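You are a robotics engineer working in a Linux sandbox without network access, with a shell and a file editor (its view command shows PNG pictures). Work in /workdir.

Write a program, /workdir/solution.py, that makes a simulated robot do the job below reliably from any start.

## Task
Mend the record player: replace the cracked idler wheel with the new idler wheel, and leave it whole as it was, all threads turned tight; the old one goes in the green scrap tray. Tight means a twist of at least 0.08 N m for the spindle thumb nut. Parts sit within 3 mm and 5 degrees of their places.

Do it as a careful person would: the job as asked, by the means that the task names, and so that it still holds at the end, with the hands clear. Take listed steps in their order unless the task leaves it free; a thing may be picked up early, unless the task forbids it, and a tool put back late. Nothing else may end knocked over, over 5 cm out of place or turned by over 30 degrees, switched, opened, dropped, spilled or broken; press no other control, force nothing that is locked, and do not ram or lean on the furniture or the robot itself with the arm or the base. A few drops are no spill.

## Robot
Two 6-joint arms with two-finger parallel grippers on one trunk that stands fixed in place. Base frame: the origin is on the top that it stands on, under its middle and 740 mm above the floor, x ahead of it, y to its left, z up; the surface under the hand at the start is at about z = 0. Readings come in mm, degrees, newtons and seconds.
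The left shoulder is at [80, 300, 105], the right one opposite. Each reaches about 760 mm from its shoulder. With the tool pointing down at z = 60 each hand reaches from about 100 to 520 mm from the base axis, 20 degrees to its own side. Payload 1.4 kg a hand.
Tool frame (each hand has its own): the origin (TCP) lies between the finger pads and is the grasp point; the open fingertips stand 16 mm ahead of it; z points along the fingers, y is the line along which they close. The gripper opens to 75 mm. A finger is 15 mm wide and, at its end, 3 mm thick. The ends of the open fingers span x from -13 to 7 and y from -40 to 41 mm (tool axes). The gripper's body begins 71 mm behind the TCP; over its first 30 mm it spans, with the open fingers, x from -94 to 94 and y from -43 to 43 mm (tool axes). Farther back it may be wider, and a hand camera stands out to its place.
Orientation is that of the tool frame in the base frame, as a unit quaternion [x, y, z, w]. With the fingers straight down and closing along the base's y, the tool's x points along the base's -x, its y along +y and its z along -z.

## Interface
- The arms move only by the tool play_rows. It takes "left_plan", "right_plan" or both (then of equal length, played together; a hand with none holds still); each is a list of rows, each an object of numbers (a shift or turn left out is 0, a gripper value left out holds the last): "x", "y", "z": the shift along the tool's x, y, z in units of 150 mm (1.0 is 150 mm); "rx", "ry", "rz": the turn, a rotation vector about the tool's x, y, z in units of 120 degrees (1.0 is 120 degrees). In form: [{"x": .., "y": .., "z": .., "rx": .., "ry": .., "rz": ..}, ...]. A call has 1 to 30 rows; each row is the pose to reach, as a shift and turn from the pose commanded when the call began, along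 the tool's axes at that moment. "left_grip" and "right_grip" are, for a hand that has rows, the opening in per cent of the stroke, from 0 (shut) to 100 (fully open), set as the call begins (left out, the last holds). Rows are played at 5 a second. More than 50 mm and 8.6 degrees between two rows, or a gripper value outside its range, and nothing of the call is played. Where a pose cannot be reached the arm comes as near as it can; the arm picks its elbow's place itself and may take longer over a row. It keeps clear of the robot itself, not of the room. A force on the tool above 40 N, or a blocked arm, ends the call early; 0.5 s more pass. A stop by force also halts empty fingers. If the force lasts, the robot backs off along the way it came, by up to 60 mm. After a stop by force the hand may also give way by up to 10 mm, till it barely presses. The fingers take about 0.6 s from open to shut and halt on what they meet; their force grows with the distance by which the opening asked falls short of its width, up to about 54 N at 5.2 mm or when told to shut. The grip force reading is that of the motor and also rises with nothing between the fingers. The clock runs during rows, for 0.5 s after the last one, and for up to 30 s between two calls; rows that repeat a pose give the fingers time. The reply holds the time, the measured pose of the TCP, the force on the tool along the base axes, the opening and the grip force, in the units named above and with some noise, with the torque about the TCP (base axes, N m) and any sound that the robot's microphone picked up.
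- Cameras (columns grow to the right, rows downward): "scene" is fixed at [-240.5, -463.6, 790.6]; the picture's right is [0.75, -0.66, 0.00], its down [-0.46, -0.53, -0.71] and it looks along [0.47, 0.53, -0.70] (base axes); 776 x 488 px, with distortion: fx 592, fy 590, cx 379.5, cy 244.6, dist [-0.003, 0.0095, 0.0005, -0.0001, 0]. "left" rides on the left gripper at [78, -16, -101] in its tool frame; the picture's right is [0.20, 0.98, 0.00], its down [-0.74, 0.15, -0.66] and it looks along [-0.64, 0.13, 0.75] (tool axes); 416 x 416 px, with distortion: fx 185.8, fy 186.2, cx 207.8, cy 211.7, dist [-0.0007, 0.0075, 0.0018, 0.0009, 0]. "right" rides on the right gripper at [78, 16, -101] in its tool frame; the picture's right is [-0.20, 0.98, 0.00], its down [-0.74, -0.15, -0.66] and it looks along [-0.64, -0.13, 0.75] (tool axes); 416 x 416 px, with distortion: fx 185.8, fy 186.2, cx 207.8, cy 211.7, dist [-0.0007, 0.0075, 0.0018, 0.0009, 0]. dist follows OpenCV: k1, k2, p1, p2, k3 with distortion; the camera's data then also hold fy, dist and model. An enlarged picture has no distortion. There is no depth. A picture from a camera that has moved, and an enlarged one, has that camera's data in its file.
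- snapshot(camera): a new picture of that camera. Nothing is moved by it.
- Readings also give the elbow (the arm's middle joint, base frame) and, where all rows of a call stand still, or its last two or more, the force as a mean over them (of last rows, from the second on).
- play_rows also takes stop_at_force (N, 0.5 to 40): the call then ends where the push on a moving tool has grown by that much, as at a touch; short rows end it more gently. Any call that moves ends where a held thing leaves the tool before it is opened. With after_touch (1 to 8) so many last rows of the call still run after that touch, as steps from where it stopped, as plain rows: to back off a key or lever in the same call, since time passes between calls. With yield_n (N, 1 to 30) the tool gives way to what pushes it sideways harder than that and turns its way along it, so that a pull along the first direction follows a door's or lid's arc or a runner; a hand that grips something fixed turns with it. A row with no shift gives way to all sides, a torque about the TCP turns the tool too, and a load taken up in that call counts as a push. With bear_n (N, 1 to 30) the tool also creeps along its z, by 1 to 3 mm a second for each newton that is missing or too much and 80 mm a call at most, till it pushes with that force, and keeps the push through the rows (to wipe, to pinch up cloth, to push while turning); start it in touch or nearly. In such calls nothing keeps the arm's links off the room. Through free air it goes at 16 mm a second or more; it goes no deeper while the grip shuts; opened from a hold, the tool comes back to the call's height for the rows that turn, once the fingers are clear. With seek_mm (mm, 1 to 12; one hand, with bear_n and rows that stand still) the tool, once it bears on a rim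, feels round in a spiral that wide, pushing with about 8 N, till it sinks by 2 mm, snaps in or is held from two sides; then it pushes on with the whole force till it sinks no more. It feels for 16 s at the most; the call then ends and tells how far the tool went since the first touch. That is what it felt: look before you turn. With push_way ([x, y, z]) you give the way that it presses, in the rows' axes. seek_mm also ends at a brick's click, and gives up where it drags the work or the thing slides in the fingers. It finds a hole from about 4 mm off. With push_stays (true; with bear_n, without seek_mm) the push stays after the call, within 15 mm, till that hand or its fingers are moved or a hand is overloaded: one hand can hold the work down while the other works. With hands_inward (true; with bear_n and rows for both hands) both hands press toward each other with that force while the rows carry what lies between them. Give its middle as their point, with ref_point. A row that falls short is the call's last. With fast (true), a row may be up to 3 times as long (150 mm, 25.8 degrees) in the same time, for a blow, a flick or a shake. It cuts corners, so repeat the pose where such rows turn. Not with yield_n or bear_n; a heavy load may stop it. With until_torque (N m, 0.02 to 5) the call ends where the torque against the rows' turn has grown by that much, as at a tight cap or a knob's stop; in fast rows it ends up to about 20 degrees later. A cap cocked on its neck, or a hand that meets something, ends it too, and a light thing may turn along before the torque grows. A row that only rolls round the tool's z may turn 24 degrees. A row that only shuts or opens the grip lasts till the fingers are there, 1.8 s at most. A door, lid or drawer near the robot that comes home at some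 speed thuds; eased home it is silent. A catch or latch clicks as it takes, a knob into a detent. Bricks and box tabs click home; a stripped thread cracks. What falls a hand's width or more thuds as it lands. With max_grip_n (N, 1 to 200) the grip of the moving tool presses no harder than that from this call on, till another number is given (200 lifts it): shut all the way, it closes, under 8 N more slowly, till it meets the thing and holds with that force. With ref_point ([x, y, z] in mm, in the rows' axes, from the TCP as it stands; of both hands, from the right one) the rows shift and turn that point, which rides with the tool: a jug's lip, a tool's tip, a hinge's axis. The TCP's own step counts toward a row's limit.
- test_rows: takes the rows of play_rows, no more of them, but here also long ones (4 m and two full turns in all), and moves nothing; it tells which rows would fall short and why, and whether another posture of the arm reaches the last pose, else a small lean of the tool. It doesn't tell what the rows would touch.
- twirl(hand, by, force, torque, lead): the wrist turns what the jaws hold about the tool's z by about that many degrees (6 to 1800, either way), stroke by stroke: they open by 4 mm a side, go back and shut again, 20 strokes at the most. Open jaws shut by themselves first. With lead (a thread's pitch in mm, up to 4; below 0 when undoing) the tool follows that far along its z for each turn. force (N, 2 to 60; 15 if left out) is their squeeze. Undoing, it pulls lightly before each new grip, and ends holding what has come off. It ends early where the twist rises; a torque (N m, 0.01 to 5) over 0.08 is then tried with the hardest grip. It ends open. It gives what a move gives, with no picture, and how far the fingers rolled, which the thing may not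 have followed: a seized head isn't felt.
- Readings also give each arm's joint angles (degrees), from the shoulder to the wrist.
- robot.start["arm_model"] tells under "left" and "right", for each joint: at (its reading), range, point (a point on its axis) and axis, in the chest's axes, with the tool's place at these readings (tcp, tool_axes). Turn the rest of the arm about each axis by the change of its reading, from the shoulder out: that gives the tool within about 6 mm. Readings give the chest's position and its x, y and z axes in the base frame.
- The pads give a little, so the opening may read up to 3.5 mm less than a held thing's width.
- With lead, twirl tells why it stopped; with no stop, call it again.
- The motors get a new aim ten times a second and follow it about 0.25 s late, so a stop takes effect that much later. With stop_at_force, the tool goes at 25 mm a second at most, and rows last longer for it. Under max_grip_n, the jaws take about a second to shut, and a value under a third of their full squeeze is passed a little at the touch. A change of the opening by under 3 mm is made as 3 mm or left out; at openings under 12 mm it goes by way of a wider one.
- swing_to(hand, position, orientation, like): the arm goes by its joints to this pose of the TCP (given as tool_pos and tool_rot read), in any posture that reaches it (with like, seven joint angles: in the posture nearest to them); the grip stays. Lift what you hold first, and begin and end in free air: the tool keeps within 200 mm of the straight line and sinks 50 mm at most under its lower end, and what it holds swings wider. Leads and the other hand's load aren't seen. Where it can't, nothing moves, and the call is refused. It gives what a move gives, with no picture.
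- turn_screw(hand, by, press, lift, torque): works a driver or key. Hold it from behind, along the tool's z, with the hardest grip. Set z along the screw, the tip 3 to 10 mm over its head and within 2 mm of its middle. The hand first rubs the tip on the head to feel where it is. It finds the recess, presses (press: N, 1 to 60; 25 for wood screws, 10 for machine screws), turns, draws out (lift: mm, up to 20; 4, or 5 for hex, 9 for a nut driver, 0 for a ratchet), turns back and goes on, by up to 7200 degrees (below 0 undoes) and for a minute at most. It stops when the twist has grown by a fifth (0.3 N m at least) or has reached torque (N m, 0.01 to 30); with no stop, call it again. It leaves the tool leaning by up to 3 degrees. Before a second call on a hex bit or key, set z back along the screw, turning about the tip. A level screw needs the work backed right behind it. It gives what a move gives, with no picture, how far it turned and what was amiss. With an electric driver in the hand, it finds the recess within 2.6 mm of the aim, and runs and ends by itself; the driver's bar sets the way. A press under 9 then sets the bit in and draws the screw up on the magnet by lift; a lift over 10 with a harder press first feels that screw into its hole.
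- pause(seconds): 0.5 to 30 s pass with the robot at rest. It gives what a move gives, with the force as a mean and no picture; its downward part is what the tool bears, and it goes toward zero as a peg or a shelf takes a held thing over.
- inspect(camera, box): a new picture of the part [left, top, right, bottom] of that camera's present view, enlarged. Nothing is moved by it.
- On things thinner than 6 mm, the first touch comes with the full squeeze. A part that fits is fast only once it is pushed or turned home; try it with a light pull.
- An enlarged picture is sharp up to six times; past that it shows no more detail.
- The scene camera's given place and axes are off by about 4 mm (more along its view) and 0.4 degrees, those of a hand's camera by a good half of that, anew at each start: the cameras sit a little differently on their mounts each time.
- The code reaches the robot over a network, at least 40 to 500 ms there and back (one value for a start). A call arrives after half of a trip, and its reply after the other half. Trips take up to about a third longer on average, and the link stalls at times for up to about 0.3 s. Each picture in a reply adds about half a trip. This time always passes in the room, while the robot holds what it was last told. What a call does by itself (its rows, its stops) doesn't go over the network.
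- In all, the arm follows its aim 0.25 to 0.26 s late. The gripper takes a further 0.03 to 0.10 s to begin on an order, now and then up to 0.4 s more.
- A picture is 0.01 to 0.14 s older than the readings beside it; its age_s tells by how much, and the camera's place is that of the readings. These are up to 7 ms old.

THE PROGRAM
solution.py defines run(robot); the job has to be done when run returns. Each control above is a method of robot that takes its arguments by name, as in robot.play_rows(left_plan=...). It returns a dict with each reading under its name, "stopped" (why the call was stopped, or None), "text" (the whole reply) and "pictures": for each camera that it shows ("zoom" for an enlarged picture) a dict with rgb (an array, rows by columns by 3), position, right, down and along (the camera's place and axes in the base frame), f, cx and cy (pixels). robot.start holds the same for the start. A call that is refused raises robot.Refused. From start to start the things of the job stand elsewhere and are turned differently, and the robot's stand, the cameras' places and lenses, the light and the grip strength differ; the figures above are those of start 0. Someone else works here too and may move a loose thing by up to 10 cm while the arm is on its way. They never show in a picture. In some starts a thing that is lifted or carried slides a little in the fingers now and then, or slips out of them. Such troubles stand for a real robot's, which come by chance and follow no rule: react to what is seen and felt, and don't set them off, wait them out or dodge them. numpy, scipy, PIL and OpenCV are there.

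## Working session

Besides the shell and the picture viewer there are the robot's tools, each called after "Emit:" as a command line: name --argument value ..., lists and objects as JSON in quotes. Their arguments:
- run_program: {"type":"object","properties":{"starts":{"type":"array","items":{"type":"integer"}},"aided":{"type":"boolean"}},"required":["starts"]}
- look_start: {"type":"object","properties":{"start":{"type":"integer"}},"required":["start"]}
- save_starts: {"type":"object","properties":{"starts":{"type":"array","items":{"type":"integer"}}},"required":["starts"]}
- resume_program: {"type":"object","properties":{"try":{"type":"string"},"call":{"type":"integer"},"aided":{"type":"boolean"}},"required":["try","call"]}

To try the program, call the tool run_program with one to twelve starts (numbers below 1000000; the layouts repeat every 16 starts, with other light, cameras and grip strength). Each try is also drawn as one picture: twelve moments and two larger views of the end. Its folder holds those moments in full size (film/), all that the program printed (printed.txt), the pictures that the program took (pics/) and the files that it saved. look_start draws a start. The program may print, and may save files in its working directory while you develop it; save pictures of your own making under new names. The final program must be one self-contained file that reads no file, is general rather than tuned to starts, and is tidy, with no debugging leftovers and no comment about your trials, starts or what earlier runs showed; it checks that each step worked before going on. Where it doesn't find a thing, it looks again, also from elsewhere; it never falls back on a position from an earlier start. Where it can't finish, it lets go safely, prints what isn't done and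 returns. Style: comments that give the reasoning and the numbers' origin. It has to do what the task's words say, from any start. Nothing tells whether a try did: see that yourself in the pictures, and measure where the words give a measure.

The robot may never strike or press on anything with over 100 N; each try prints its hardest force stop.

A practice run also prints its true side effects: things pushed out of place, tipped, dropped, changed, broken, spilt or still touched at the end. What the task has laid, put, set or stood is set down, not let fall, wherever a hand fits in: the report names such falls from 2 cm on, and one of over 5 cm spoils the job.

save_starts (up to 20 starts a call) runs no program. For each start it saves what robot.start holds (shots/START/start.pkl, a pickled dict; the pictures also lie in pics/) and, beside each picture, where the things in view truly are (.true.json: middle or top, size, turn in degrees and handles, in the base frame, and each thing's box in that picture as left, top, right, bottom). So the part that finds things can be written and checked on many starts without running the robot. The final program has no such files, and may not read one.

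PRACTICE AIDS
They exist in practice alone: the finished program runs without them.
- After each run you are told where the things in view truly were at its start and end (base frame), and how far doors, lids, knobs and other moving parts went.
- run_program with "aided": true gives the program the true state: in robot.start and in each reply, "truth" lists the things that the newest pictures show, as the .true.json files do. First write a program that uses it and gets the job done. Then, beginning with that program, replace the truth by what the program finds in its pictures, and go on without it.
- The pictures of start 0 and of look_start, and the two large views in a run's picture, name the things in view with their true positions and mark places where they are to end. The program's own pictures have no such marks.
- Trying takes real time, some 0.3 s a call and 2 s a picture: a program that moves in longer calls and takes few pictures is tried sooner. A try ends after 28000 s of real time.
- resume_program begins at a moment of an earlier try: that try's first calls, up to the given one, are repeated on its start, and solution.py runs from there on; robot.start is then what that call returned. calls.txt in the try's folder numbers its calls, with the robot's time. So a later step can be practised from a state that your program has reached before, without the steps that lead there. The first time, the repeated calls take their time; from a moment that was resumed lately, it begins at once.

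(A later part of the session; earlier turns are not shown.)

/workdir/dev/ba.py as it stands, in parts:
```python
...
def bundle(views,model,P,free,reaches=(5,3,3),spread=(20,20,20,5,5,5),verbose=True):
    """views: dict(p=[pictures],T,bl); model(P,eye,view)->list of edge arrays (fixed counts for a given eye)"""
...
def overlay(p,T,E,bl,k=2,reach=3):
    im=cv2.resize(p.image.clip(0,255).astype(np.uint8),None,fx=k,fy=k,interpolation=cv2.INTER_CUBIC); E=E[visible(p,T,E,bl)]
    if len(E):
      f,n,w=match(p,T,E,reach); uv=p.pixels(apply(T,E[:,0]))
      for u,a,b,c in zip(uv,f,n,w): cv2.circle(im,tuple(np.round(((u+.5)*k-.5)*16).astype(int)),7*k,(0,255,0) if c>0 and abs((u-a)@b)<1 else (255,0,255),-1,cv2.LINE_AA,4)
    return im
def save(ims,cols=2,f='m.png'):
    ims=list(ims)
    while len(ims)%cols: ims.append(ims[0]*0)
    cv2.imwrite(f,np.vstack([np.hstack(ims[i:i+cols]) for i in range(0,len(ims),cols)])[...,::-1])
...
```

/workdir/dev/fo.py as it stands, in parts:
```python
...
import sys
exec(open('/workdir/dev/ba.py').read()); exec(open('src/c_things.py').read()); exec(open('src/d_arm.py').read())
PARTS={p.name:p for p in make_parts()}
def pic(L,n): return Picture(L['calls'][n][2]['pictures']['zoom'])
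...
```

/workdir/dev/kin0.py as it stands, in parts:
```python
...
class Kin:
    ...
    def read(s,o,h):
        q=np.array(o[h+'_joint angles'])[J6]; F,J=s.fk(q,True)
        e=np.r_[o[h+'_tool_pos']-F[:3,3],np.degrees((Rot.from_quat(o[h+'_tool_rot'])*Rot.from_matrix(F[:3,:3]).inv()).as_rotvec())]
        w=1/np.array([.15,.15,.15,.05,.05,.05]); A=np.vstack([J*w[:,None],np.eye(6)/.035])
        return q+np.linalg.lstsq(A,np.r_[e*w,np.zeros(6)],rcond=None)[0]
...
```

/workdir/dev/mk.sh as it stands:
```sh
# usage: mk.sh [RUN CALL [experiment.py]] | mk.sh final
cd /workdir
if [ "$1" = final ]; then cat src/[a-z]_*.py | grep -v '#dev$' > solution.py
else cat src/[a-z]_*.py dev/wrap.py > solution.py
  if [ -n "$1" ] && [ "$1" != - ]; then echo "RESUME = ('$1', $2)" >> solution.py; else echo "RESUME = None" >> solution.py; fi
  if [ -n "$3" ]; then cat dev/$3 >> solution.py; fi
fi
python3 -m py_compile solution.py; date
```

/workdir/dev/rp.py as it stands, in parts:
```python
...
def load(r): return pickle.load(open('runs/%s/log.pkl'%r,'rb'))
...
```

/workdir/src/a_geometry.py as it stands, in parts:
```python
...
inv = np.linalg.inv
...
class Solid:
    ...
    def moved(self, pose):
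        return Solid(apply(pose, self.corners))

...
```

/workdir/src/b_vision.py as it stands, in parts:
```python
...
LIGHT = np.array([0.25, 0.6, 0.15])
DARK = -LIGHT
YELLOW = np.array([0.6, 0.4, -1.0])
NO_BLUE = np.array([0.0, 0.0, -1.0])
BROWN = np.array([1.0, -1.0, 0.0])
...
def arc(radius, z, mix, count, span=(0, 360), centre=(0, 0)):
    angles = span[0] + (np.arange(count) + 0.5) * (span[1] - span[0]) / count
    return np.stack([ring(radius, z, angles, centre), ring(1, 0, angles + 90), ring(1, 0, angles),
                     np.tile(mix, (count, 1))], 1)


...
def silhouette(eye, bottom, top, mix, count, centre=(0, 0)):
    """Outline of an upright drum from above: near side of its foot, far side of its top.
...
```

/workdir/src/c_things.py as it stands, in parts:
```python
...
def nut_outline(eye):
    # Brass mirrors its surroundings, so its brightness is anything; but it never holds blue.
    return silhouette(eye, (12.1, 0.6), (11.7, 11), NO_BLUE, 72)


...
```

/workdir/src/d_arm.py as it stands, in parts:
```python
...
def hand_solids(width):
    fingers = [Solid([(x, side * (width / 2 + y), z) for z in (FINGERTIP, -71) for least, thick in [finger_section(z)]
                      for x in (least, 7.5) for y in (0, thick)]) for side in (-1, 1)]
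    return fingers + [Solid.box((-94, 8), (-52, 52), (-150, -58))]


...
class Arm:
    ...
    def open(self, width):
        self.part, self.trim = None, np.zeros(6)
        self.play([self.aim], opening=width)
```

View /workdir/m.png

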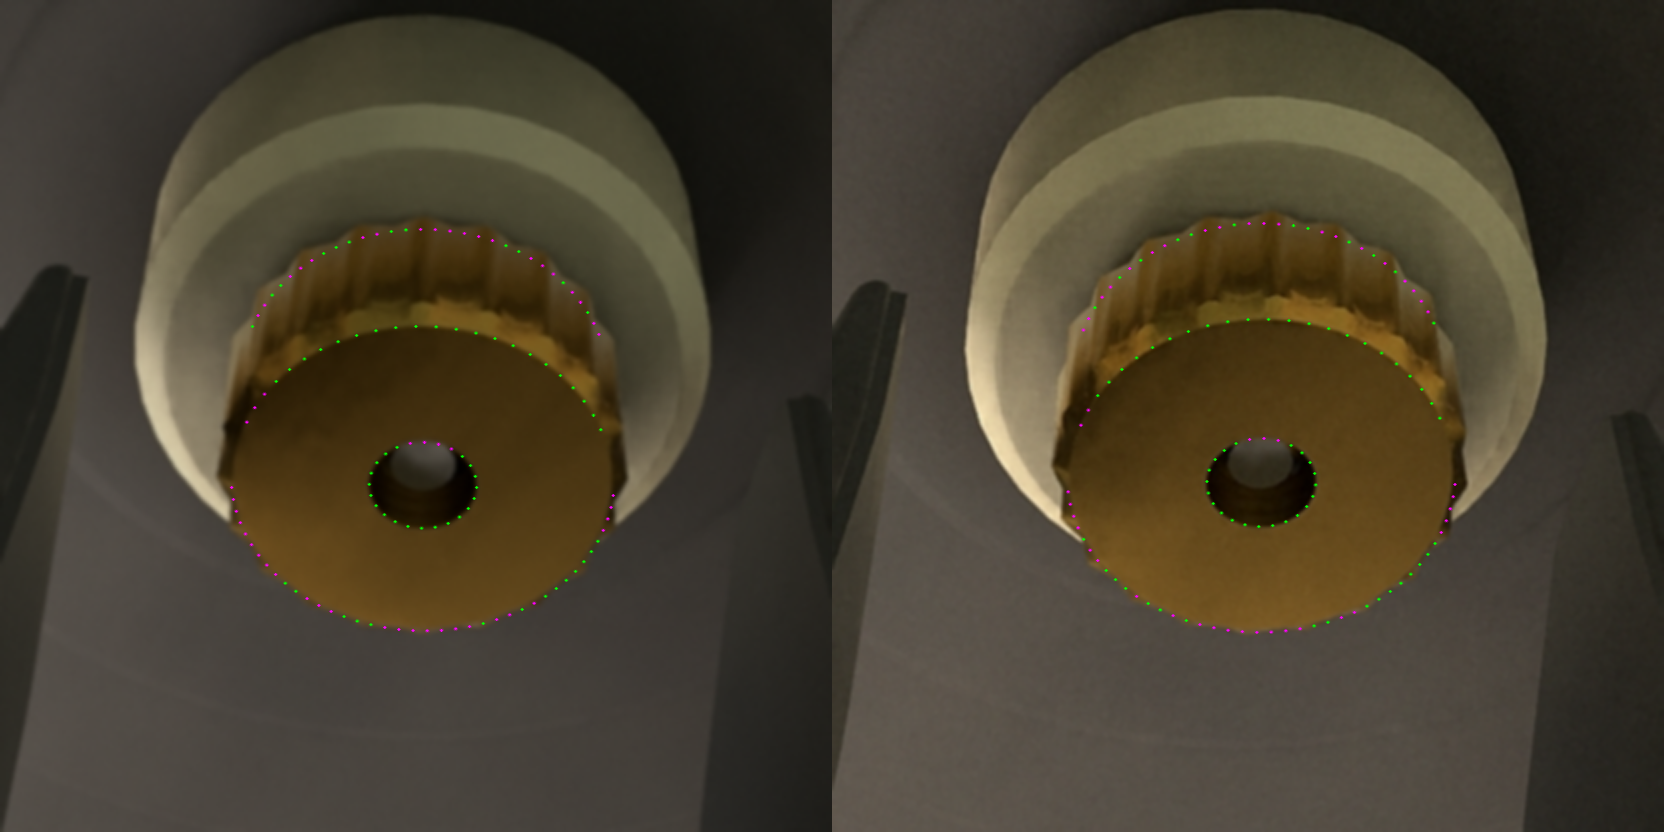

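```bash
cd /workdir && python3 - <<'EOF'
s=open('src/c_things.py').read()
s=s.replace("""    return silhouette(eye, (12.1, 0.6), (11.7, 11), NO_BLUE, 72)""","""    return silhouette(eye, (12.1, 0.6), (11.9, 11), NO_BLUE, 72) + [arc(3.3, 11, DARK, 24)]""")
open('src/c_things.py','w').write(s)
EOF
sh dev/mk.sh
```

```text
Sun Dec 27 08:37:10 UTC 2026
```

Emit:
run_program --starts '[0,2,9]' --aided true

```text
start 0: the program ran to its end; ended at 211 s after 141 calls; force stops 0; side effects: none; picture: runs/014_start0/film.png
truly, at the start (base frame, mm): portable record player middle [259.0, 67.0, 56.0], turned -96.0 degrees; new idler wheel middle [135.0, -215.0, 5.0], turned -92.0 degrees; turntable platter middle [266.0, 98.0, 82.0], turned -96.0 degrees; spindle thumb nut middle [266.0, 98.0, 108.0], turned -96.0 degrees; scrap top [263.0, -175.0, 4.0], turned -90.0 degrees; tent card middle [428.0, -400.0, 25.0], turned -90.0 degrees; green scrap tray middle [263.0, -175.0, 11.0], turned -90.0 degrees; finished oil lamp middle [448.0, -520.0, 111.0], turned -120.0 degrees; shade ring middle [208.0, -390.0, 5.0], turned -70.0 degrees; leaflet middle [521.0, 51.0, 133.0], turned -92.0 degrees
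truly, at the end (base frame, mm): portable record player middle [259.0, 67.0, 56.0], turned -96.0 degrees; new idler wheel middle [135.0, -215.0, 5.0], turned -92.0 degrees; turntable platter middle [352.0, 299.0, 20.0], turned -52.0 degrees; idler clip middle [225.0, 65.0, 77.0], turned -96.0 degrees; spindle thumb nut middle [239.0, 248.0, 6.0], turned -84.0 degrees; cracked idler wheel middle [225.0, 65.0, 66.0], turned -96.0 degrees; scrap top [263.0, -175.0, 4.0], turned -90.0 degrees; shade ring middle [208.0, -390.0, 5.0], turned -70.0 degrees; green scrap tray middle [263.0, -175.0, 11.0], turned -90.0 degrees; tent card middle [428.0, -400.0, 25.0], turned -90.0 degrees; lamp burner middle [81.0, -446.0, 20.0], turned 50.0 degrees; leaflet middle [521.0, 51.0, 133.0], turned -92.0 degrees; finished oil lamp middle [448.0, -520.0, 111.0], turned -120.0 degrees; china lamp font middle [178.0, -580.0, 48.0], turned -90.0 degrees
, yaw)
    ~~~~~~~~~~~~~~^^^^^^^^^^^^^^^^
  File "solution.py", line 953, in reach_for
    raise Setback(f"the {part.name} is not where it was")
<run_path>.Setback: the idler clip is not where it was

start 2: the program ran to its end; ended at 168 s after 102 calls; force stops 0; side effects: none; picture: runs/014_start2/film.png
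truly, at the start (base frame, mm): portable record player middle [250.0, 95.0, 56.0], turned -82.0 degrees; new idler wheel middle [61.0, -89.0, 5.0], turned -78.0 degrees; turntable platter middle [249.0, 128.0, 82.0], turned -82.0 degrees; spindle thumb nut middle [249.0, 128.0, 108.0], turned -82.0 degrees; scrap top [263.0, -175.0, 4.0], turned -90.0 degrees; tent card middle [428.0, -400.0, 25.0], turned -90.0 degrees; green scrap tray middle [263.0, -175.0, 11.0], turned -90.0 degrees; finished oil lamp middle [448.0, -520.0, 111.0], turned -120.0 degrees; shade ring middle [208.0, -390.0, 5.0], turned -70.0 degrees; leaflet middle [506.0, 64.0, 133.0], turned -85.0 degrees; china lamp font middle [178.0, -580.0, 48.0], turned -90.0 degrees; lamp burner middle [81.0, -446.0, 20.0], turned 50.0 degrees
truly, at the end (base frame, mm): portable record player middle [250.0, 95.0, 56.0], turned -82.0 degrees; new idler wheel middle [61.0, -89.0, 5.0], turned -78.0 degrees; turntable platter middle [249.0, 128.0, 82.0], turned -82.0 degrees; spindle thumb nut middle [249.0, 128.0, 114.0], turned 117.0 degrees; scrap top [263.0, -175.0, 4.0], turned -90.0 degrees; shade ring middle [208.0, -390.0, 5.0], turned -70.0 degrees; green scrap tray middle [263.0, -175.0, 11.0], turned -90.0 degrees; leaflet middle [506.0, 64.0, 133.0], turned -85.0 degrees; tent card middle [428.0, -400.0, 25.0], turned -90.0 degrees; finished oil lamp middle [448.0, -520.0, 111.0], turned -120.0 degrees; china lamp font middle [178.0, -580.0, 48.0], turned -90.0 degrees
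ted row lets it come to rest
  File "solution.py", line 570, in play
    raise Setback(f"the {self.part.name} slipped out of the fingers")
<run_path>.Setback: the thumb nut slipped out of the fingers

start 9: the program ran to its end; ended at 371 s after 218 calls; force stops 0; side effects: none; picture: runs/014_start9/film.png
truly, at the start (base frame, mm): portable record player middle [230.0, 65.0, 56.0], turned -59.0 degrees; new idler wheel middle [142.0, -203.0, 5.0], turned -107.0 degrees; turntable platter middle [217.0, 95.0, 82.0], turned -59.0 degrees; spindle thumb nut middle [217.0, 95.0, 108.0], turned -59.0 degrees; scrap top [263.0, -175.0, 4.0], turned -90.0 degrees; tent card middle [428.0, -400.0, 25.0], turned -90.0 degrees; green scrap tray middle [263.0, -175.0, 11.0], turned -90.0 degrees; finished oil lamp middle [448.0, -520.0, 111.0], turned -120.0 degrees; leaflet middle [522.0, 83.0, 133.0], turned -91.0 degrees; shade ring middle [208.0, -390.0, 5.0], turned -70.0 degrees
truly, at the end (base frame, mm): portable record player middle [230.0, 65.0, 56.0], turned -59.0 degrees; new idler wheel middle [142.0, -203.0, 5.0], turned -107.0 degrees; turntable platter middle [346.0, 304.0, 20.0], turned -7.0 degrees; idler clip middle [165.0, 105.0, 63.0], turned -59.0 degrees; spindle thumb nut middle [356.0, 163.0, 6.0], turned -90.0 degrees; cracked idler wheel middle [262.0, -179.0, 9.0], turned -140.0 degrees; scrap top [263.0, -175.0, 4.0], turned -90.0 degrees; green scrap tray middle [263.0, -175.0, 11.0], turned -90.0 degrees; shade ring middle [208.0, -390.0, 5.0], turned -70.0 degrees; lamp burner middle [81.0, -446.0, 20.0], turned 50.0 degrees; tent card middle [428.0, -400.0, 25.0], turned -90.0 degrees; leaflet middle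 [522.0, 83.0, 133.0], turned -91.0 degrees; finished oil lamp middle [448.0, -520.0, 111.0], turned -120.0 degrees
^^^^^^^^^^^^^^^^^^^^^^^^^
  File "solution.py", line 946, in close_on
    raise Setback(f"the fingers did not close on the {part.name}")
<run_path>.Setback: the fingers did not close on the new wheel
```

```bash
cd /workdir; grep -v "^  \(File\|  \)" runs/014_start9/log.txt | grep -v "player left\|player right" | cut -c1-150 | sed 's/  */ /g' | head -130
```

```text
0 0s === CHECKPOINT 0
3 2s mount [-2.15 0.9 -1.85 -0.02 -0.06 0.05]
6 6s mount [ 0.26 -1.37 1.46 -0.12 0.09 0.16]
7 6s scene platter [(array([208., 80., 62.]), 0.96), (array([ 44., -28., 62.]), 0.59), (array([ 36., -12., 62.]), 0.49)]
9 11s survey [ -0. 0.05 -0.11 -1.14 -1.47 0.01 220.55 94.21 -59.27]
11 15s survey [ -0. 0.07 -0.26 -1.32 -1.72 -0.61 221.41 92.86 -59.86]
13 21s survey [ -0. 0. -0.12 -1.34 -1.68 -0.19 221.31 92.89 -59.46]
13 21s === CHECKPOINT 1
19 28s measure thumb nut share 0.73 [ 0.07 -0.05 0.66 0. 0.02 -0. ]
19 28s at nut z 103.66 [0.54 0.6 1.2 0.03 0.05 0.21]
20 32s shut thumb nut 24.1
25 41s measure thumb nut share 0.73 [ 0.09 -0.06 0.37 0.01 0.02 -0. ]
25 41s at nut z 104.03 [ 0.03 -0.26 0.53 -0.17 -0. 0.12]
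26 45s shut thumb nut 22.8
31 53s measure thumb nut share 0.73 [ 0.06 -0.04 0.66 0.01 0.02 -0. ]
31 53s at nut z 104.69 [-0.33 0.33 0.32 0.13 0.08 -0.11]
32 57s shut thumb nut 24.1
37 65s measure thumb nut share 0.81 [ 0.08 -0.05 0.53 0.01 0.02 -0. ]
37 65s at nut z 105.22 [-0.04 0.52 0.04 -0.04 0.01 0.13]
38 69s shut thumb nut 23.1
40 74s pull 0.6
44 80s measure thumb nut share 0.78 [ 0.03 0.01 0.8 -0.01 0.01 -0. ]
44 80s at nut z 106.02 [-0.17 0.13 2.02 -0.25 0.2 0.18]
47 84s measure thumb nut share 0.76 [ 0.09 -0.05 -0.3 0. 0.03 -0. ]
47 84s at nut z 105.72 [ 0.39 0.98 -4.19 0.88 0.09 0.19]
50 87s measure thumb nut share 0.76 [ 0.1 -0.07 0.17 0.01 0.03 -0. ]
50 87s at nut z 105.89 [ 1.02 -0.15 1.77 -0.16 -0.3 -0.1 ]
53 90s measure thumb nut share 0.80 [ 0.07 -0.04 -0.04 0.01 0.02 -0. ]
53 90s at nut z 105.85 [ 0.36 -0.96 0.18 0.05 0.24 0.01]
54 94s shut thumb nut 23.8
56 99s pull 0.8
60 104s measure thumb nut share 0.71 [ 0.09 -0.06 0.44 0. 0.03 -0. ]
60 104s at nut z 106.29 [-0.22 -0.17 -1. 0.18 -0.11 -0.26]
61 108s shut thumb nut 23.8
63 114s pull 2.3
67 119s measure thumb nut share 0.74 [ 0.06 -0.05 0.56 0. 0.02 -0. ]
67 119s at nut z 106.85 [-0.24 -0.62 -0.08 0.03 -0.12 -0.04]
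68 122s shut thumb nut 23.8
70 127s pull 0.5
74 133s measure thumb nut share 0.77 [ 0.09 -0.06 0.72 0. 0.03 -0. ]
74 133s at nut z 107.57 [-0.02 0.82 -1.15 0.21 0.04 -0.03]
75 136s shut thumb nut 23.4
77 142s pull 1.1
81 148s measure thumb nut share 0.75 [ 0.07 -0.03 0.47 0. 0.03 -0. ]
81 148s at nut z 108.04 [-0.31 0.56 0.36 0.13 0.01 0.28]
82 152s shut thumb nut 23.8
84 157s pull 0.6
88 162s measure thumb nut share 0.80 [ 0.07 -0.03 0.62 -0.01 0.03 -0. ]
88 162s at nut z 108.67 [ 0.01 -0.35 -0.54 0.03 0.14 0.13]
89 166s shut thumb nut 23.4
91 171s pull 1.6
95 176s measure thumb nut share 0.70 [ 0.21 -0.21 0.83 0.03 0.05 -0. ]
95 176s at nut z 109.50 [-0.25 0.2 1.25 -0.01 0.05 -0.09]
96 180s shut thumb nut 24.1
98 185s pull 9.6
101 192s measure thumb nut share 0.84 [-1.32 0.93 1.48 0.47 0.9 -0. ]
101 192s hold [-1.12 -0.58 17.24] slope 1.6
103 196s press 6.5 behind 7.0 load z 0.5 None [1.4, -2.1, 8.7]
106 200s === CHECKPOINT 2
109 204s measure platter share 0.69 [ 0.06 0.08 0.06 -0.01 0.02 0. ]
112 207s measure platter share 0.67 [-0.03 0.07 0.04 -0. 0.02 0. ]
115 210s measure platter share 0.61 [-0.04 -0.02 0.03 -0.02 0.02 0. ]
115 210s reach [ 0.5 -0.16 -1.15 0.15 0.25 0.09]
118 213s measure platter share 0.60 [-0.04 -0.07 0.02 -0.01 0.02 0. ]
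118 213s reach [ 0.92 1.08 -0.9 0.25 -0.14 0.12]
119 217s shut platter 37.0
121 217s measure platter share 0.53 [0.02 0.04 0.13 0.01 0.03 0. ]
121 217s hold [ 0.28 0.17 47.89]
122 222s lifted 48.640572593603004 51.861668955635146 None
124 226s measure platter share 0.69 [-0.34 0. 0.22 -0.44 0.69 0.01]
124 226s hold [ 0.08 -0.22 47.68] slope 1.6
126 230s press 6.5 behind 4.3 load z -2.2 None [0.6, 1.4, 7.7]
127 232s press 8.701696066174641 behind 6.5 load z -2.2 None [2.7, 1.0, 10.4]
130 236s === CHECKPOINT 3
133 240s measure idler clip share 0.66 [-0.47 0.03 0.03 -0. 0.01 -0. ]
136 244s measure idler clip share 0.68 [-0.01 -0.28 0.05 -0. 0.01 -0. ]
139 247s measure idler clip share 0.61 [-0.11 0.01 0.03 -0.01 0.01 0. ]
139 247s reach [ 0.59 -0.37 -0.29 -0.06 0.09 0.3 ]
140 250s shut idler clip 12.5
142 250s measure idler clip share 0.48 [-0.13 0.86 0.05 0. 0. -0. ]
142 250s hold [-0.72 0.08 19.7 ]
143 253s !! play_rows ['heard: pop']
143 253s lifted 17.59911349401149 17.889147275396212 pop
146 255s measure idler clip share 0.61 [-0.52 1.13 0.88 1.28 0.28 -0.01]
146 255s hold [ 0.11 0.11 18.82] slope 1.3
148 260s press 6.5 behind 7.2 load z 58.5 None [1.5, -1.8, 11.2]
152 268s === CHECKPOINT 4
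155 273s scene scrap tray [(array([170., 116., 0.]), 0.41), (array([ 258., -192., 0.]), 0.4), (array([242., 0., 0.]), 0.38)]
157 280s find scrap tray [170.5 115.5 0. ] [(array([143., 132., 0.]), 0.3), (array([132., 148., 0.]), 0.28), (array([154., 116., 0.]), 0.26)
159 285s find scrap tray [ 258.5 -192.5 0. ] [(array([ 275., -176., 0.]), 0.75), (array([ 264., -187., 0.]), 0.64), (array([ 264., -165., 
160 285s measure scrap tray share 0.01 [ 0. -0.59 0. 0. -0. -0.31]
161 285s measure scrap tray share 0.45 [ 0.74 4.11 0.17 -0.15 0.1 -0.13]
162 285s measure scrap tray share 0.00 [-0. 0. 0. -0. 0. -0.]
164 291s find scrap tray [ 160 -170 0] [(array([ 276., -176., 0.]), 0.64), (array([ 264., -186., 0.]), 0.51), (array([ 270., -115., 0.])
165 291s measure scrap tray share 0.22 [ 2.12 0. 0.1 -0. 0. 0.39]
166 291s measure scrap tray share 0.65 [ 3.8 5.29 -1.34 -0.14 0.11 -0.08]
169 296s measure cracked wheel share 0.78 [-0.02 -0.2 0. -0.01 0.01 0. ]
172 300s measure cracked wheel share 0.81 [-0.01 0.03 0.09 -0. 0.01 0. ]
175 303s measure cracked wheel share 0.80 [-0.03 -0.03 0.2 0.04 -0. 0. ]
175 303s reach [-0.09 0.04 -1.7 -0.11 -0.04 -0.03]
178 306s measure cracked wheel share 0.80 [-0.06 -0.18 0.19 0.05 -0.01 0. ]
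178 306s reach [ 0.08 0.22 0.86 -0.02 0.02 -0.07]
179 310s shut cracked wheel 38.3
181 310s measure cracked wheel share 0.80 [-0.04 -0.1 0.01 0.02 -0.05 -0. ]
181 310s hold [ 0.02 -0.13 17.88]
182 314s lifted 26.87864150804002 28.01168913928933 None
184 318s measure scrap tray share 0.59 [-0.79 0.81 -3.93 0.04 0.02 -0.79]
185 318s measure cracked wheel share 0.67 [ 0.17 -0.14 -0.4 -0.73 0.58 -0. ]
185 318s hold [ 0.35 -0.28 18.29] slope 1.6
187 324s press 6.5 behind 2.5 load z -0.0 None [0.4, 1.6, 7.1]
188 325s press 10.53898601465303 behind 6.2 load z -0.3 None [0.6, 0.8, 11.4]
191 330s === CHECKPOINT 5
192 330s scene new wheel [(array([ 135., -210., 0.]), 0.53), (array([ 290., -118., 0.]), 0.48), (array([262., -95., 0.]), 0.47)]
194 335s find new wheel [ 290. -117.5 0. ] [(array([ 269., -182., 12.]), 0.43), (array([ 244., -150., 4.]), 0.41), (array([ 296., -209., 
195 335s measure new wheel share 0.12 [-0.2 -0.92 -4.05 0.04 -0.03 -0. ]
196 335s measure new wheel share 0.07 [-0.5 1.6 3.8 -0.01 0.02 0. ]
197 335s measure new wheel share 0.08 [-4. -2.38 2.62 -0.05 -0.03 -0. ]
199 340s find new wheel [262.5 -95. 0. ] [(array([ 246., -152., 4.]), 0.44), (array([ 270., -184., 12.]), 0.38), (array([ 290., -214., 4.
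200 340s measure new wheel share 0.09 [ 0.33 1.67 -0.1 0. 0. 0. ]
201 340s measure new wheel share 0.09 [-0.13 -0.76 -1.44 0.01 -0.01 -0. ]
203 345s find new wheel [ 160 -170 0] [(array([ 146., -209., 0.]), 0.99), (array([ 252., -210., 4.]), 0.38), (array([ 252., -150., 4.]),
204 345s measure new wheel share 0.85 [-1.03 -0.4 -0.85 -0.32 0.76 -0. ]
205 352s !! play_rows ["right hand out of reach, approached as far as the arm can: row 21 (row 21: the arm would meet the robot's body; short by 21.0 
206 352s measure new wheel share 0.94 [ 0.49 1.67 -2.64 0.19 0.23 -0. ]
208 355s measure new wheel share 0.88 [-0.07 0.76 -0.01 0.2 0.35 0. ]
210 358s measure new wheel share 0.88 [ 0.11 0.44 -0.27 0.19 0.3 0. ]
210 358s reach [ -0.37 -0.41 -20.88 -0.62 0.75 -0.14]
211 360s !! play_rows ["right hand out of reach, approached as far as the arm can: row 1 (row 1: the arm would meet the robot's body; short by 3.0 mm 
212 360s measure new wheel share 0.89 [ 0.44 -0.08 0.08 0.18 0.29 0. ]
212 360s reach [ 0.53 0.36 -20.79 -0.43 0.62 -0.08]
```

```bash
cd /workdir && grep -v "^  \(File\|  \)" runs/014_start2/log.txt | cut -c1-150 | sed 's/  */ /g' | tail -22; echo;  grep -v "^  \(File\|  \)" runs/014_start0/log.txt | cut -c1-150 | sed 's/  */ /g' | tail -16
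```

```text
79 127s player left share 0.92 [-0.57 -0.06 -0.25 -0.08 -0.15 -0. ]
80 127s measure thumb nut share 0.76 [ 0.25 -0.2 0.19 0.05 0.04 -0. ]
80 127s at nut z 107.91 [-0.24 1.07 1.49 -0.37 -0.17 -0.19]
81 130s shut thumb nut 23.8
83 135s pull 0.7
86 140s player left share 0.93 [ 0.32 0.08 0.1 0.03 0.15 -0.05]
87 140s measure thumb nut share 0.77 [ 0.21 -0.19 0.34 0.05 0.02 -0. ]
87 140s at nut z 108.26 [ 0.17 -0.08 1.16 -0.13 -0.08 0.19]
88 142s shut thumb nut 23.4
90 148s pull 0.4
93 153s player left share 0.94 [ 0.26 -0.06 0.19 0.09 -0.03 0.05]
94 153s measure thumb nut share 0.79 [ 0.24 -0.22 0.49 0.05 0.04 -0. ]
94 153s at nut z 108.74 [-0.32 1.16 -1.53 0.33 0.19 -0.02]
96 156s player left share 0.94 [-0.39 0.2 -0.35 -0.1 0.1 0.07]
97 156s measure thumb nut share 0.81 [ 0.22 -0.21 0.22 0.06 0.03 -0. ]
97 156s at nut z 108.97 [-0.02 1.06 0.16 -0.24 -0.18 0.04]
98 159s shut thumb nut 23.8
100 164s pull 3.9
102 168s !! play_rows ['stopped in row 5 (left hand): the held thing left the tool; the commanded pose is now the measured one']
102 168s Traceback (most recent call last):
<run_path>.Setback: the thumb nut slipped out of the fingers


124 186s measure platter share 0.66 [ 0.17 0.02 0.21 0.01 0. -0. ]
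124 186s hold [-0.74 -0.67 45.37]
125 189s lifted 47.790434668580765 51.97688772332885 None
127 194s measure platter share 0.77 [-0.51 0.2 0.3 0.24 0.78 0. ]
127 194s hold [-0.78 -0.75 45.06] slope 1.9
129 197s press 6.5 behind 5.0 load z -1.5 None [0.2, -0.6, 7.4]
132 201s === CHECKPOINT 3
134 205s player left share 0.94 [-0.87 -1.76 0.39 -1.06 -0.48 -0.26]
135 205s measure idler clip share 0.65 [-0.42 -0.22 0.05 -0. 0.01 -0. ]
137 208s player left share 0.95 [ 0.93 -0.5 0.03 -0.3 -0.03 0.39]
138 208s measure idler clip share 0.68 [-0.04 -0.12 0.05 -0.01 0.01 0. ]
140 210s player left share 0.95 [ 0.56 1.1 0.02 -0. -0.23 -0.35]
141 210s measure idler clip share 0.60 [-0.18 0.86 0.08 0.01 0. 0. ]
141 210s Traceback (most recent call last):
<run_path>.Setback: the idler clip is not where it was
```

```bash
cd /workdir && cat > dev/ct.py <<'EOF'
import sys,pickle,numpy as np
L=pickle.load(open('/workdir/runs/%s/log.pkl'%sys.argv[1],'rb'))['calls']; side=sys.argv[4] if len(sys.argv)>4 else 'left'
for i in range(int(sys.argv[2]),min(len(L),int(sys.argv[3])+1)):
    n,k,o=L[i]
    if n=='inspect': continue
    print(i,n[:5],len(k.get(side+'_plan',[])),{a:(round(b,2) if isinstance(b,float) else b) for a,b in k.items() if 'plan' not in a},o['time_s'],o[side+'_tool_pos'],o[side+'_joint angles'],o[side+'_gripper_width'],o[side+'_grip_force'],o[side+'_wrist_force'],o[side+'_wrist_torque'][2])
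EOF
python3 dev/ct.py 014_start9 68 84; python3 dev/ct.py 014_start9 203 212 right; grep "^205" runs/014_start9/log.txt; python3 dev/fo.py 3 014_start9:115,121,139,142,166,184,175,185,210
```

```text
68 play_ 1 {'max_grip_n': 25, 'left_grip': 0.0} 122.3 [223.6, 100.2, 128.2] [61.6, -3.0, 0.0, 107.1, 77.1, 91.5, -90.4] 23.8 21.6 [1.3, -1.6, 2.5] 0.01
69 play_ 13 {'fast': True} 125.8 [221.0, 99.9, 125.4] [42.4, -2.7, 0.0, 106.9, 76.8, 91.7, 87.3] 24.1 21.8 [0.7, -2.9, 1.3] -0.08
70 play_ 3 {} 127.4 [220.2, 101.1, 126.0] [42.4, -2.5, 0.0, 106.6, 77.7, 91.7, 89.1] 23.8 21.4 [-4.8, 0.3, -15.1] 0.06
71 play_ 11 {'fast': True, 'left_grip': 58.67} 131.4 [221.3, 101.7, 134.9] [61.8, -2.9, 0.0, 105.5, 78.9, 91.5, -88.1] 43.9 0.1 [1.6, -3.0, 1.5] 0.04
72 play_ 3 {} 133.0 [223.2, 98.9, 129.9] [61.8, -2.9, 0.0, 106.7, 77.4, 91.6, -90.1] 43.9 0.0 [1.4, -1.9, 1.2] 0.03
75 play_ 1 {'max_grip_n': 25, 'left_grip': 0.0} 136.5 [222.7, 99.8, 129.5] [61.8, -3.1, 0.0, 106.9, 77.3, 91.6, -90.1] 23.4 21.5 [1.9, -2.5, 1.7] 0.0
76 play_ 13 {'fast': True} 140.1 [221.7, 100.9, 126.4] [42.3, -2.9, 0.0, 106.7, 76.9, 91.9, 87.3] 23.1 22.2 [1.0, -1.5, 1.6] -0.06
77 play_ 3 {} 142.1 [220.8, 101.6, 127.5] [42.3, -2.7, 0.0, 106.3, 77.9, 92.0, 88.5] 22.4 21.0 [-4.2, 1.3, -13.9] 0.08
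78 play_ 11 {'fast': True, 'left_grip': 58.67} 146.3 [220.8, 103.3, 134.7] [61.7, -2.9, 0.0, 105.6, 78.9, 91.5, -86.2] 44.6 0.1 [2.1, -1.6, 1.7] 0.02
79 play_ 4 {} 148.0 [223.2, 99.1, 129.1] [61.7, -2.9, 0.0, 106.8, 77.3, 91.7, -90.5] 44.6 0.2 [1.6, -3.0, 0.3] 0.06
82 play_ 1 {'max_grip_n': 25, 'left_grip': 0.0} 151.6 [222.8, 99.6, 128.7] [61.8, -2.9, 0.0, 106.9, 77.4, 91.7, -90.5] 23.8 21.8 [0.6, -1.0, 1.6] 0.05
83 play_ 13 {'fast': True} 155.2 [220.9, 100.6, 126.0] [42.6, -2.6, 0.0, 106.6, 77.2, 92.1, 87.6] 23.8 21.3 [1.4, -1.6, 1.3] -0.06
84 play_ 3 {} 156.7 [220.4, 101.2, 126.6] [42.6, -2.6, 0.0, 106.4, 77.9, 92.1, 89.4] 23.8 20.9 [-4.4, 0.8, -14.3] 0.02
205 play_ 22 {'right_grip': 77.33} 352.3 [140.2, -207.3, 78.8] [39.5, -34.7, 0.0, 138.1, 75.8, 97.9, 84.2] 57.8 0.0 [1.7, 1.6, 1.8] 0.06
207 play_ 6 {} 355.2 [142.0, -205.0, 54.3] [39.8, -34.4, 0.0, 143.6, 69.4, 97.9, 84.6] 57.8 0.0 [0.6, -1.7, 1.4] 0.04
209 play_ 8 {} 358.4 [141.7, -203.6, 41.1] [40.4, -33.4, 0.0, 146.2, 66.1, 97.9, 85.0] 57.8 0.1 [1.0, 0.2, 1.2] 0.02
211 play_ 6 {} 360.3 [141.2, -204.4, 41.2] [40.3, -33.4, 0.0, 146.2, 66.3, 98.0, 85.0] 57.8 0.1 [0.6, -1.3, -0.8] 0.01
205 352s !! play_rows ["right hand out of reach, approached as far as the arm can: row 21 (row 21: the arm would meet the robot's body; short by 21.0 mm and 2.0 degrees)"]
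```

View /workdir/m.png

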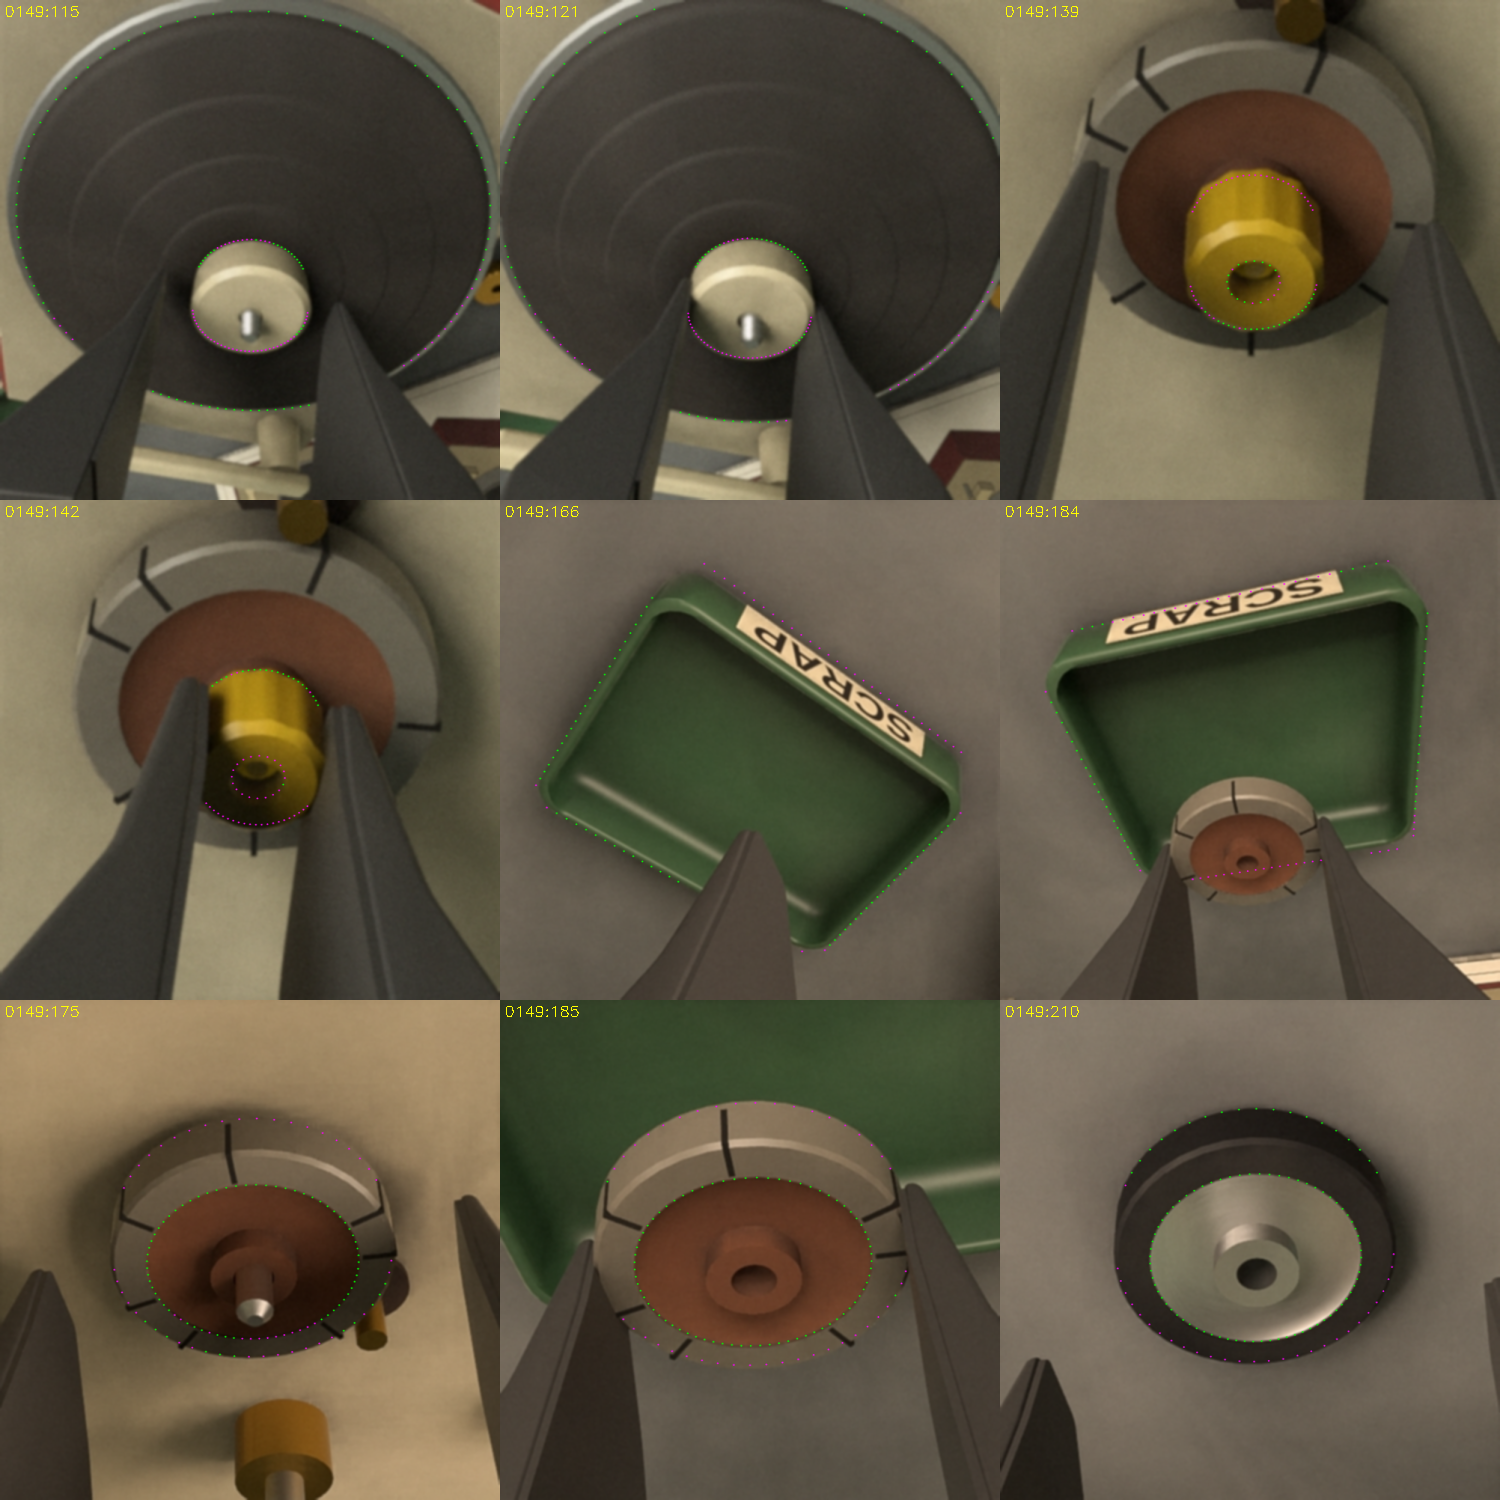

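```bash
cd /workdir && cat > dev/t2.py <<'EOF'
exec(open('/workdir/dev/fo.py').read().split("if __name__")[0])
def views(name,runs,spread,minshare=0):
    V=[]
    for r in runs:
        L=load(r)
        for f in L['fits']:
            if f.get('name')==name:
                V.append(dict(id=r[9:]+':%d'%f['call'],p=[pic(L,f['call'])],T=f['T'],bl=[s.moved(f['mount']) for s in hand_solids(f['w']+(1.5 if f['w']<40 else 0))],spread=spread,held=f['held']))
    return V
def show(V,model,P,reach=4,cols=4):
    save([cv2.resize(overlay(v['p'][0],v['T'],np.vstack(model(P,inv(v['T'])[:3,3],v)),v['bl'],reach=reach),(450,450),interpolation=cv2.INTER_AREA) for v in V],cols)
R=['014_start0','014_start9']
if __name__=='__main__':
    V=views('platter',R,(2,2,.3,.2,.2,.01))
    def model(P,eye,v): return [arc(P['rm'],26,DARK,120),*silhouette(eye,(P['r0'],P['z0']),(P['r1'],P['z1']),LIGHT,72)]
    P=bundle(V,model,dict(rm=75.3,r0=19,z0=26,r1=18.5,z1=39),['rm','r0','z0','r1','z1'],reaches=(4,3,3))
    V=views('idler clip',R,(2,2,.2,.1,.1,.01))
    def model(P,eye,v): return silhouette(eye,(P['r0'],P['z0']),(P['r1'],P['z1']),YELLOW,60)+[arc(P['rb'],P['zb'],-YELLOW,20)]
    P=bundle(V,model,dict(r0=6.9,z0=0,r1=6.5,z1=9.6,rb=2.7,zb=10),['r0','z0','r1','z1','rb','zb'],reaches=(10,7,6))
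    show(V,model,P,6)
    for nm,mix in (('cracked wheel',BROWN),('new wheel',LIGHT)):
        V=[v for v in views(nm,R,(2,2,.3,.2,.2,.01)) if nm[0]=='c' or int(v['id'].split(':')[1])>203]
        def model(P,eye,v): return [arc(P['rd'],P['zd'],mix,72),*silhouette(eye,(P['r0'],P['z0']),(P['r1'],P['z1']),DARK,48),arc(P['rb'],P['zb'],DARK,20)]
        P=bundle(V,model,dict(rd=15,zd=8,r0=19.8,z0=.4,r1=19.7,z1=7.6,rb=2.7,zb=10),['rd','r0','z0','r1','z1','rb','zb'],reaches=(7,5,4))
EOF
python3 dev/t2.py
```

```text
rm=75.06(0.02) r0=19.05(0.02) z0=27.22(0.05) r1=19.12(0.02) z1=39.50(0.03)
0:115 0:108/108-0.0 1:31/31+0.1 2:41/41-0.0
0:118 0:101/101-0.0 1:31/31+0.1 2:39/41-0.0
0:121 0:98/98-0.0 1:31/31+0.1 2:38/41+0.0
0:124 0:49/78+0.4 1:31/31+0.1 2:26/41+0.4
0:127 0:92/95+0.2 1:31/31-0.0 2:31/41+0.4
9:109 0:103/108-0.0 1:31/31+0.1 2:41/41-0.0
9:112 0:98/102-0.0 1:31/31-0.0 2:38/41-0.1
9:115 0:94/99-0.0 1:31/31-0.0 2:38/41-0.1
9:118 0:97/100+0.0 1:31/31-0.0 2:38/41-0.1
9:121 0:68/75+0.0 1:31/31-0.0 2:27/41-0.1
9:124 0:85/86+0.0 1:31/31-0.2 2:30/41+0.1
r0=7.09(0.02) z0=0.01(0.29) r1=6.07(0.02) z1=10.37(0.26) rb=2.72(0.01) zb=10.22(0.26)
0:135 0:23/28-0.2 1:18/32-0.4 2:20/20+0.0
0:138 0:23/28-0.2 1:18/32-0.7 2:20/20-0.1
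0:141 0:24/28-0.1 1:28/32+0.0 2:20/20-0.1
9:133 0:27/28-0.2 1:21/32-0.1 2:20/20+0.2
9:136 0:26/28-0.1 1:23/32+0.0 2:20/20-0.0
9:139 0:24/28+0.1 1:29/32+0.0 2:16/20+0.0
9:142 0:19/25+0.5 1:11/32-1.2 2:9/20+0.4
9:146 0:14/24+0.7 1:6/30+0.1 2:3/20-0.3
rd=14.97(0.01) r0=20.01(0.05) z0=0.35(0.10) r1=19.59(0.03) z1=8.11(0.03) rb=2.88(0.01) zb=10.18(0.02)
9:169 0:72/72+0.0 1:9/20-0.5 2:17/28-0.2 3:13/20-0.0
9:172 0:72/72+0.0 1:5/20+0.1 2:20/28-0.1 3:6/20-0.8
9:175 0:72/72+0.1 1:5/20+0.3 2:20/28-0.0 3:7/20-0.4
9:178 0:71/72+0.2 1:3/20+1.2 2:22/28+0.1 3:6/20-0.3
9:181 0:60/72+0.1 1:1/20+0.2 2:17/28+0.1 3:5/20+0.5
9:185 0:72/72-0.1 1:0/20-2.6 2:5/28+0.8 3:18/20+0.0
rd=14.96(0.00) r0=19.95(0.01) z0=0.57(0.03) r1=19.98(0.01) z1=7.80(0.02) rb=2.83(0.01) zb=10.20(0.01)
9:204 0:72/72-0.0 1:18/18+0.1 2:30/30-0.0 3:20/20+0.1
9:206 0:72/72-0.0 1:20/20+0.1 2:28/28+0.0 3:20/20+0.0
9:208 0:72/72-0.0 1:20/20+0.0 2:28/28+0.0 3:20/20-0.1
9:210 0:72/72+0.0 1:20/20-0.0 2:28/28-0.0 3:20/20-0.0
9:212 0:72/72-0.0 1:20/20-0.1 2:28/28+0.0 3:20/20-0.0
9:214 0:72/72+0.0 1:20/20-0.0 2:28/28-0.0 3:20/20-0.0
9:216 0:72/72+0.0 1:20/20-0.0 2:28/28+0.0 3:20/20-0.1
```

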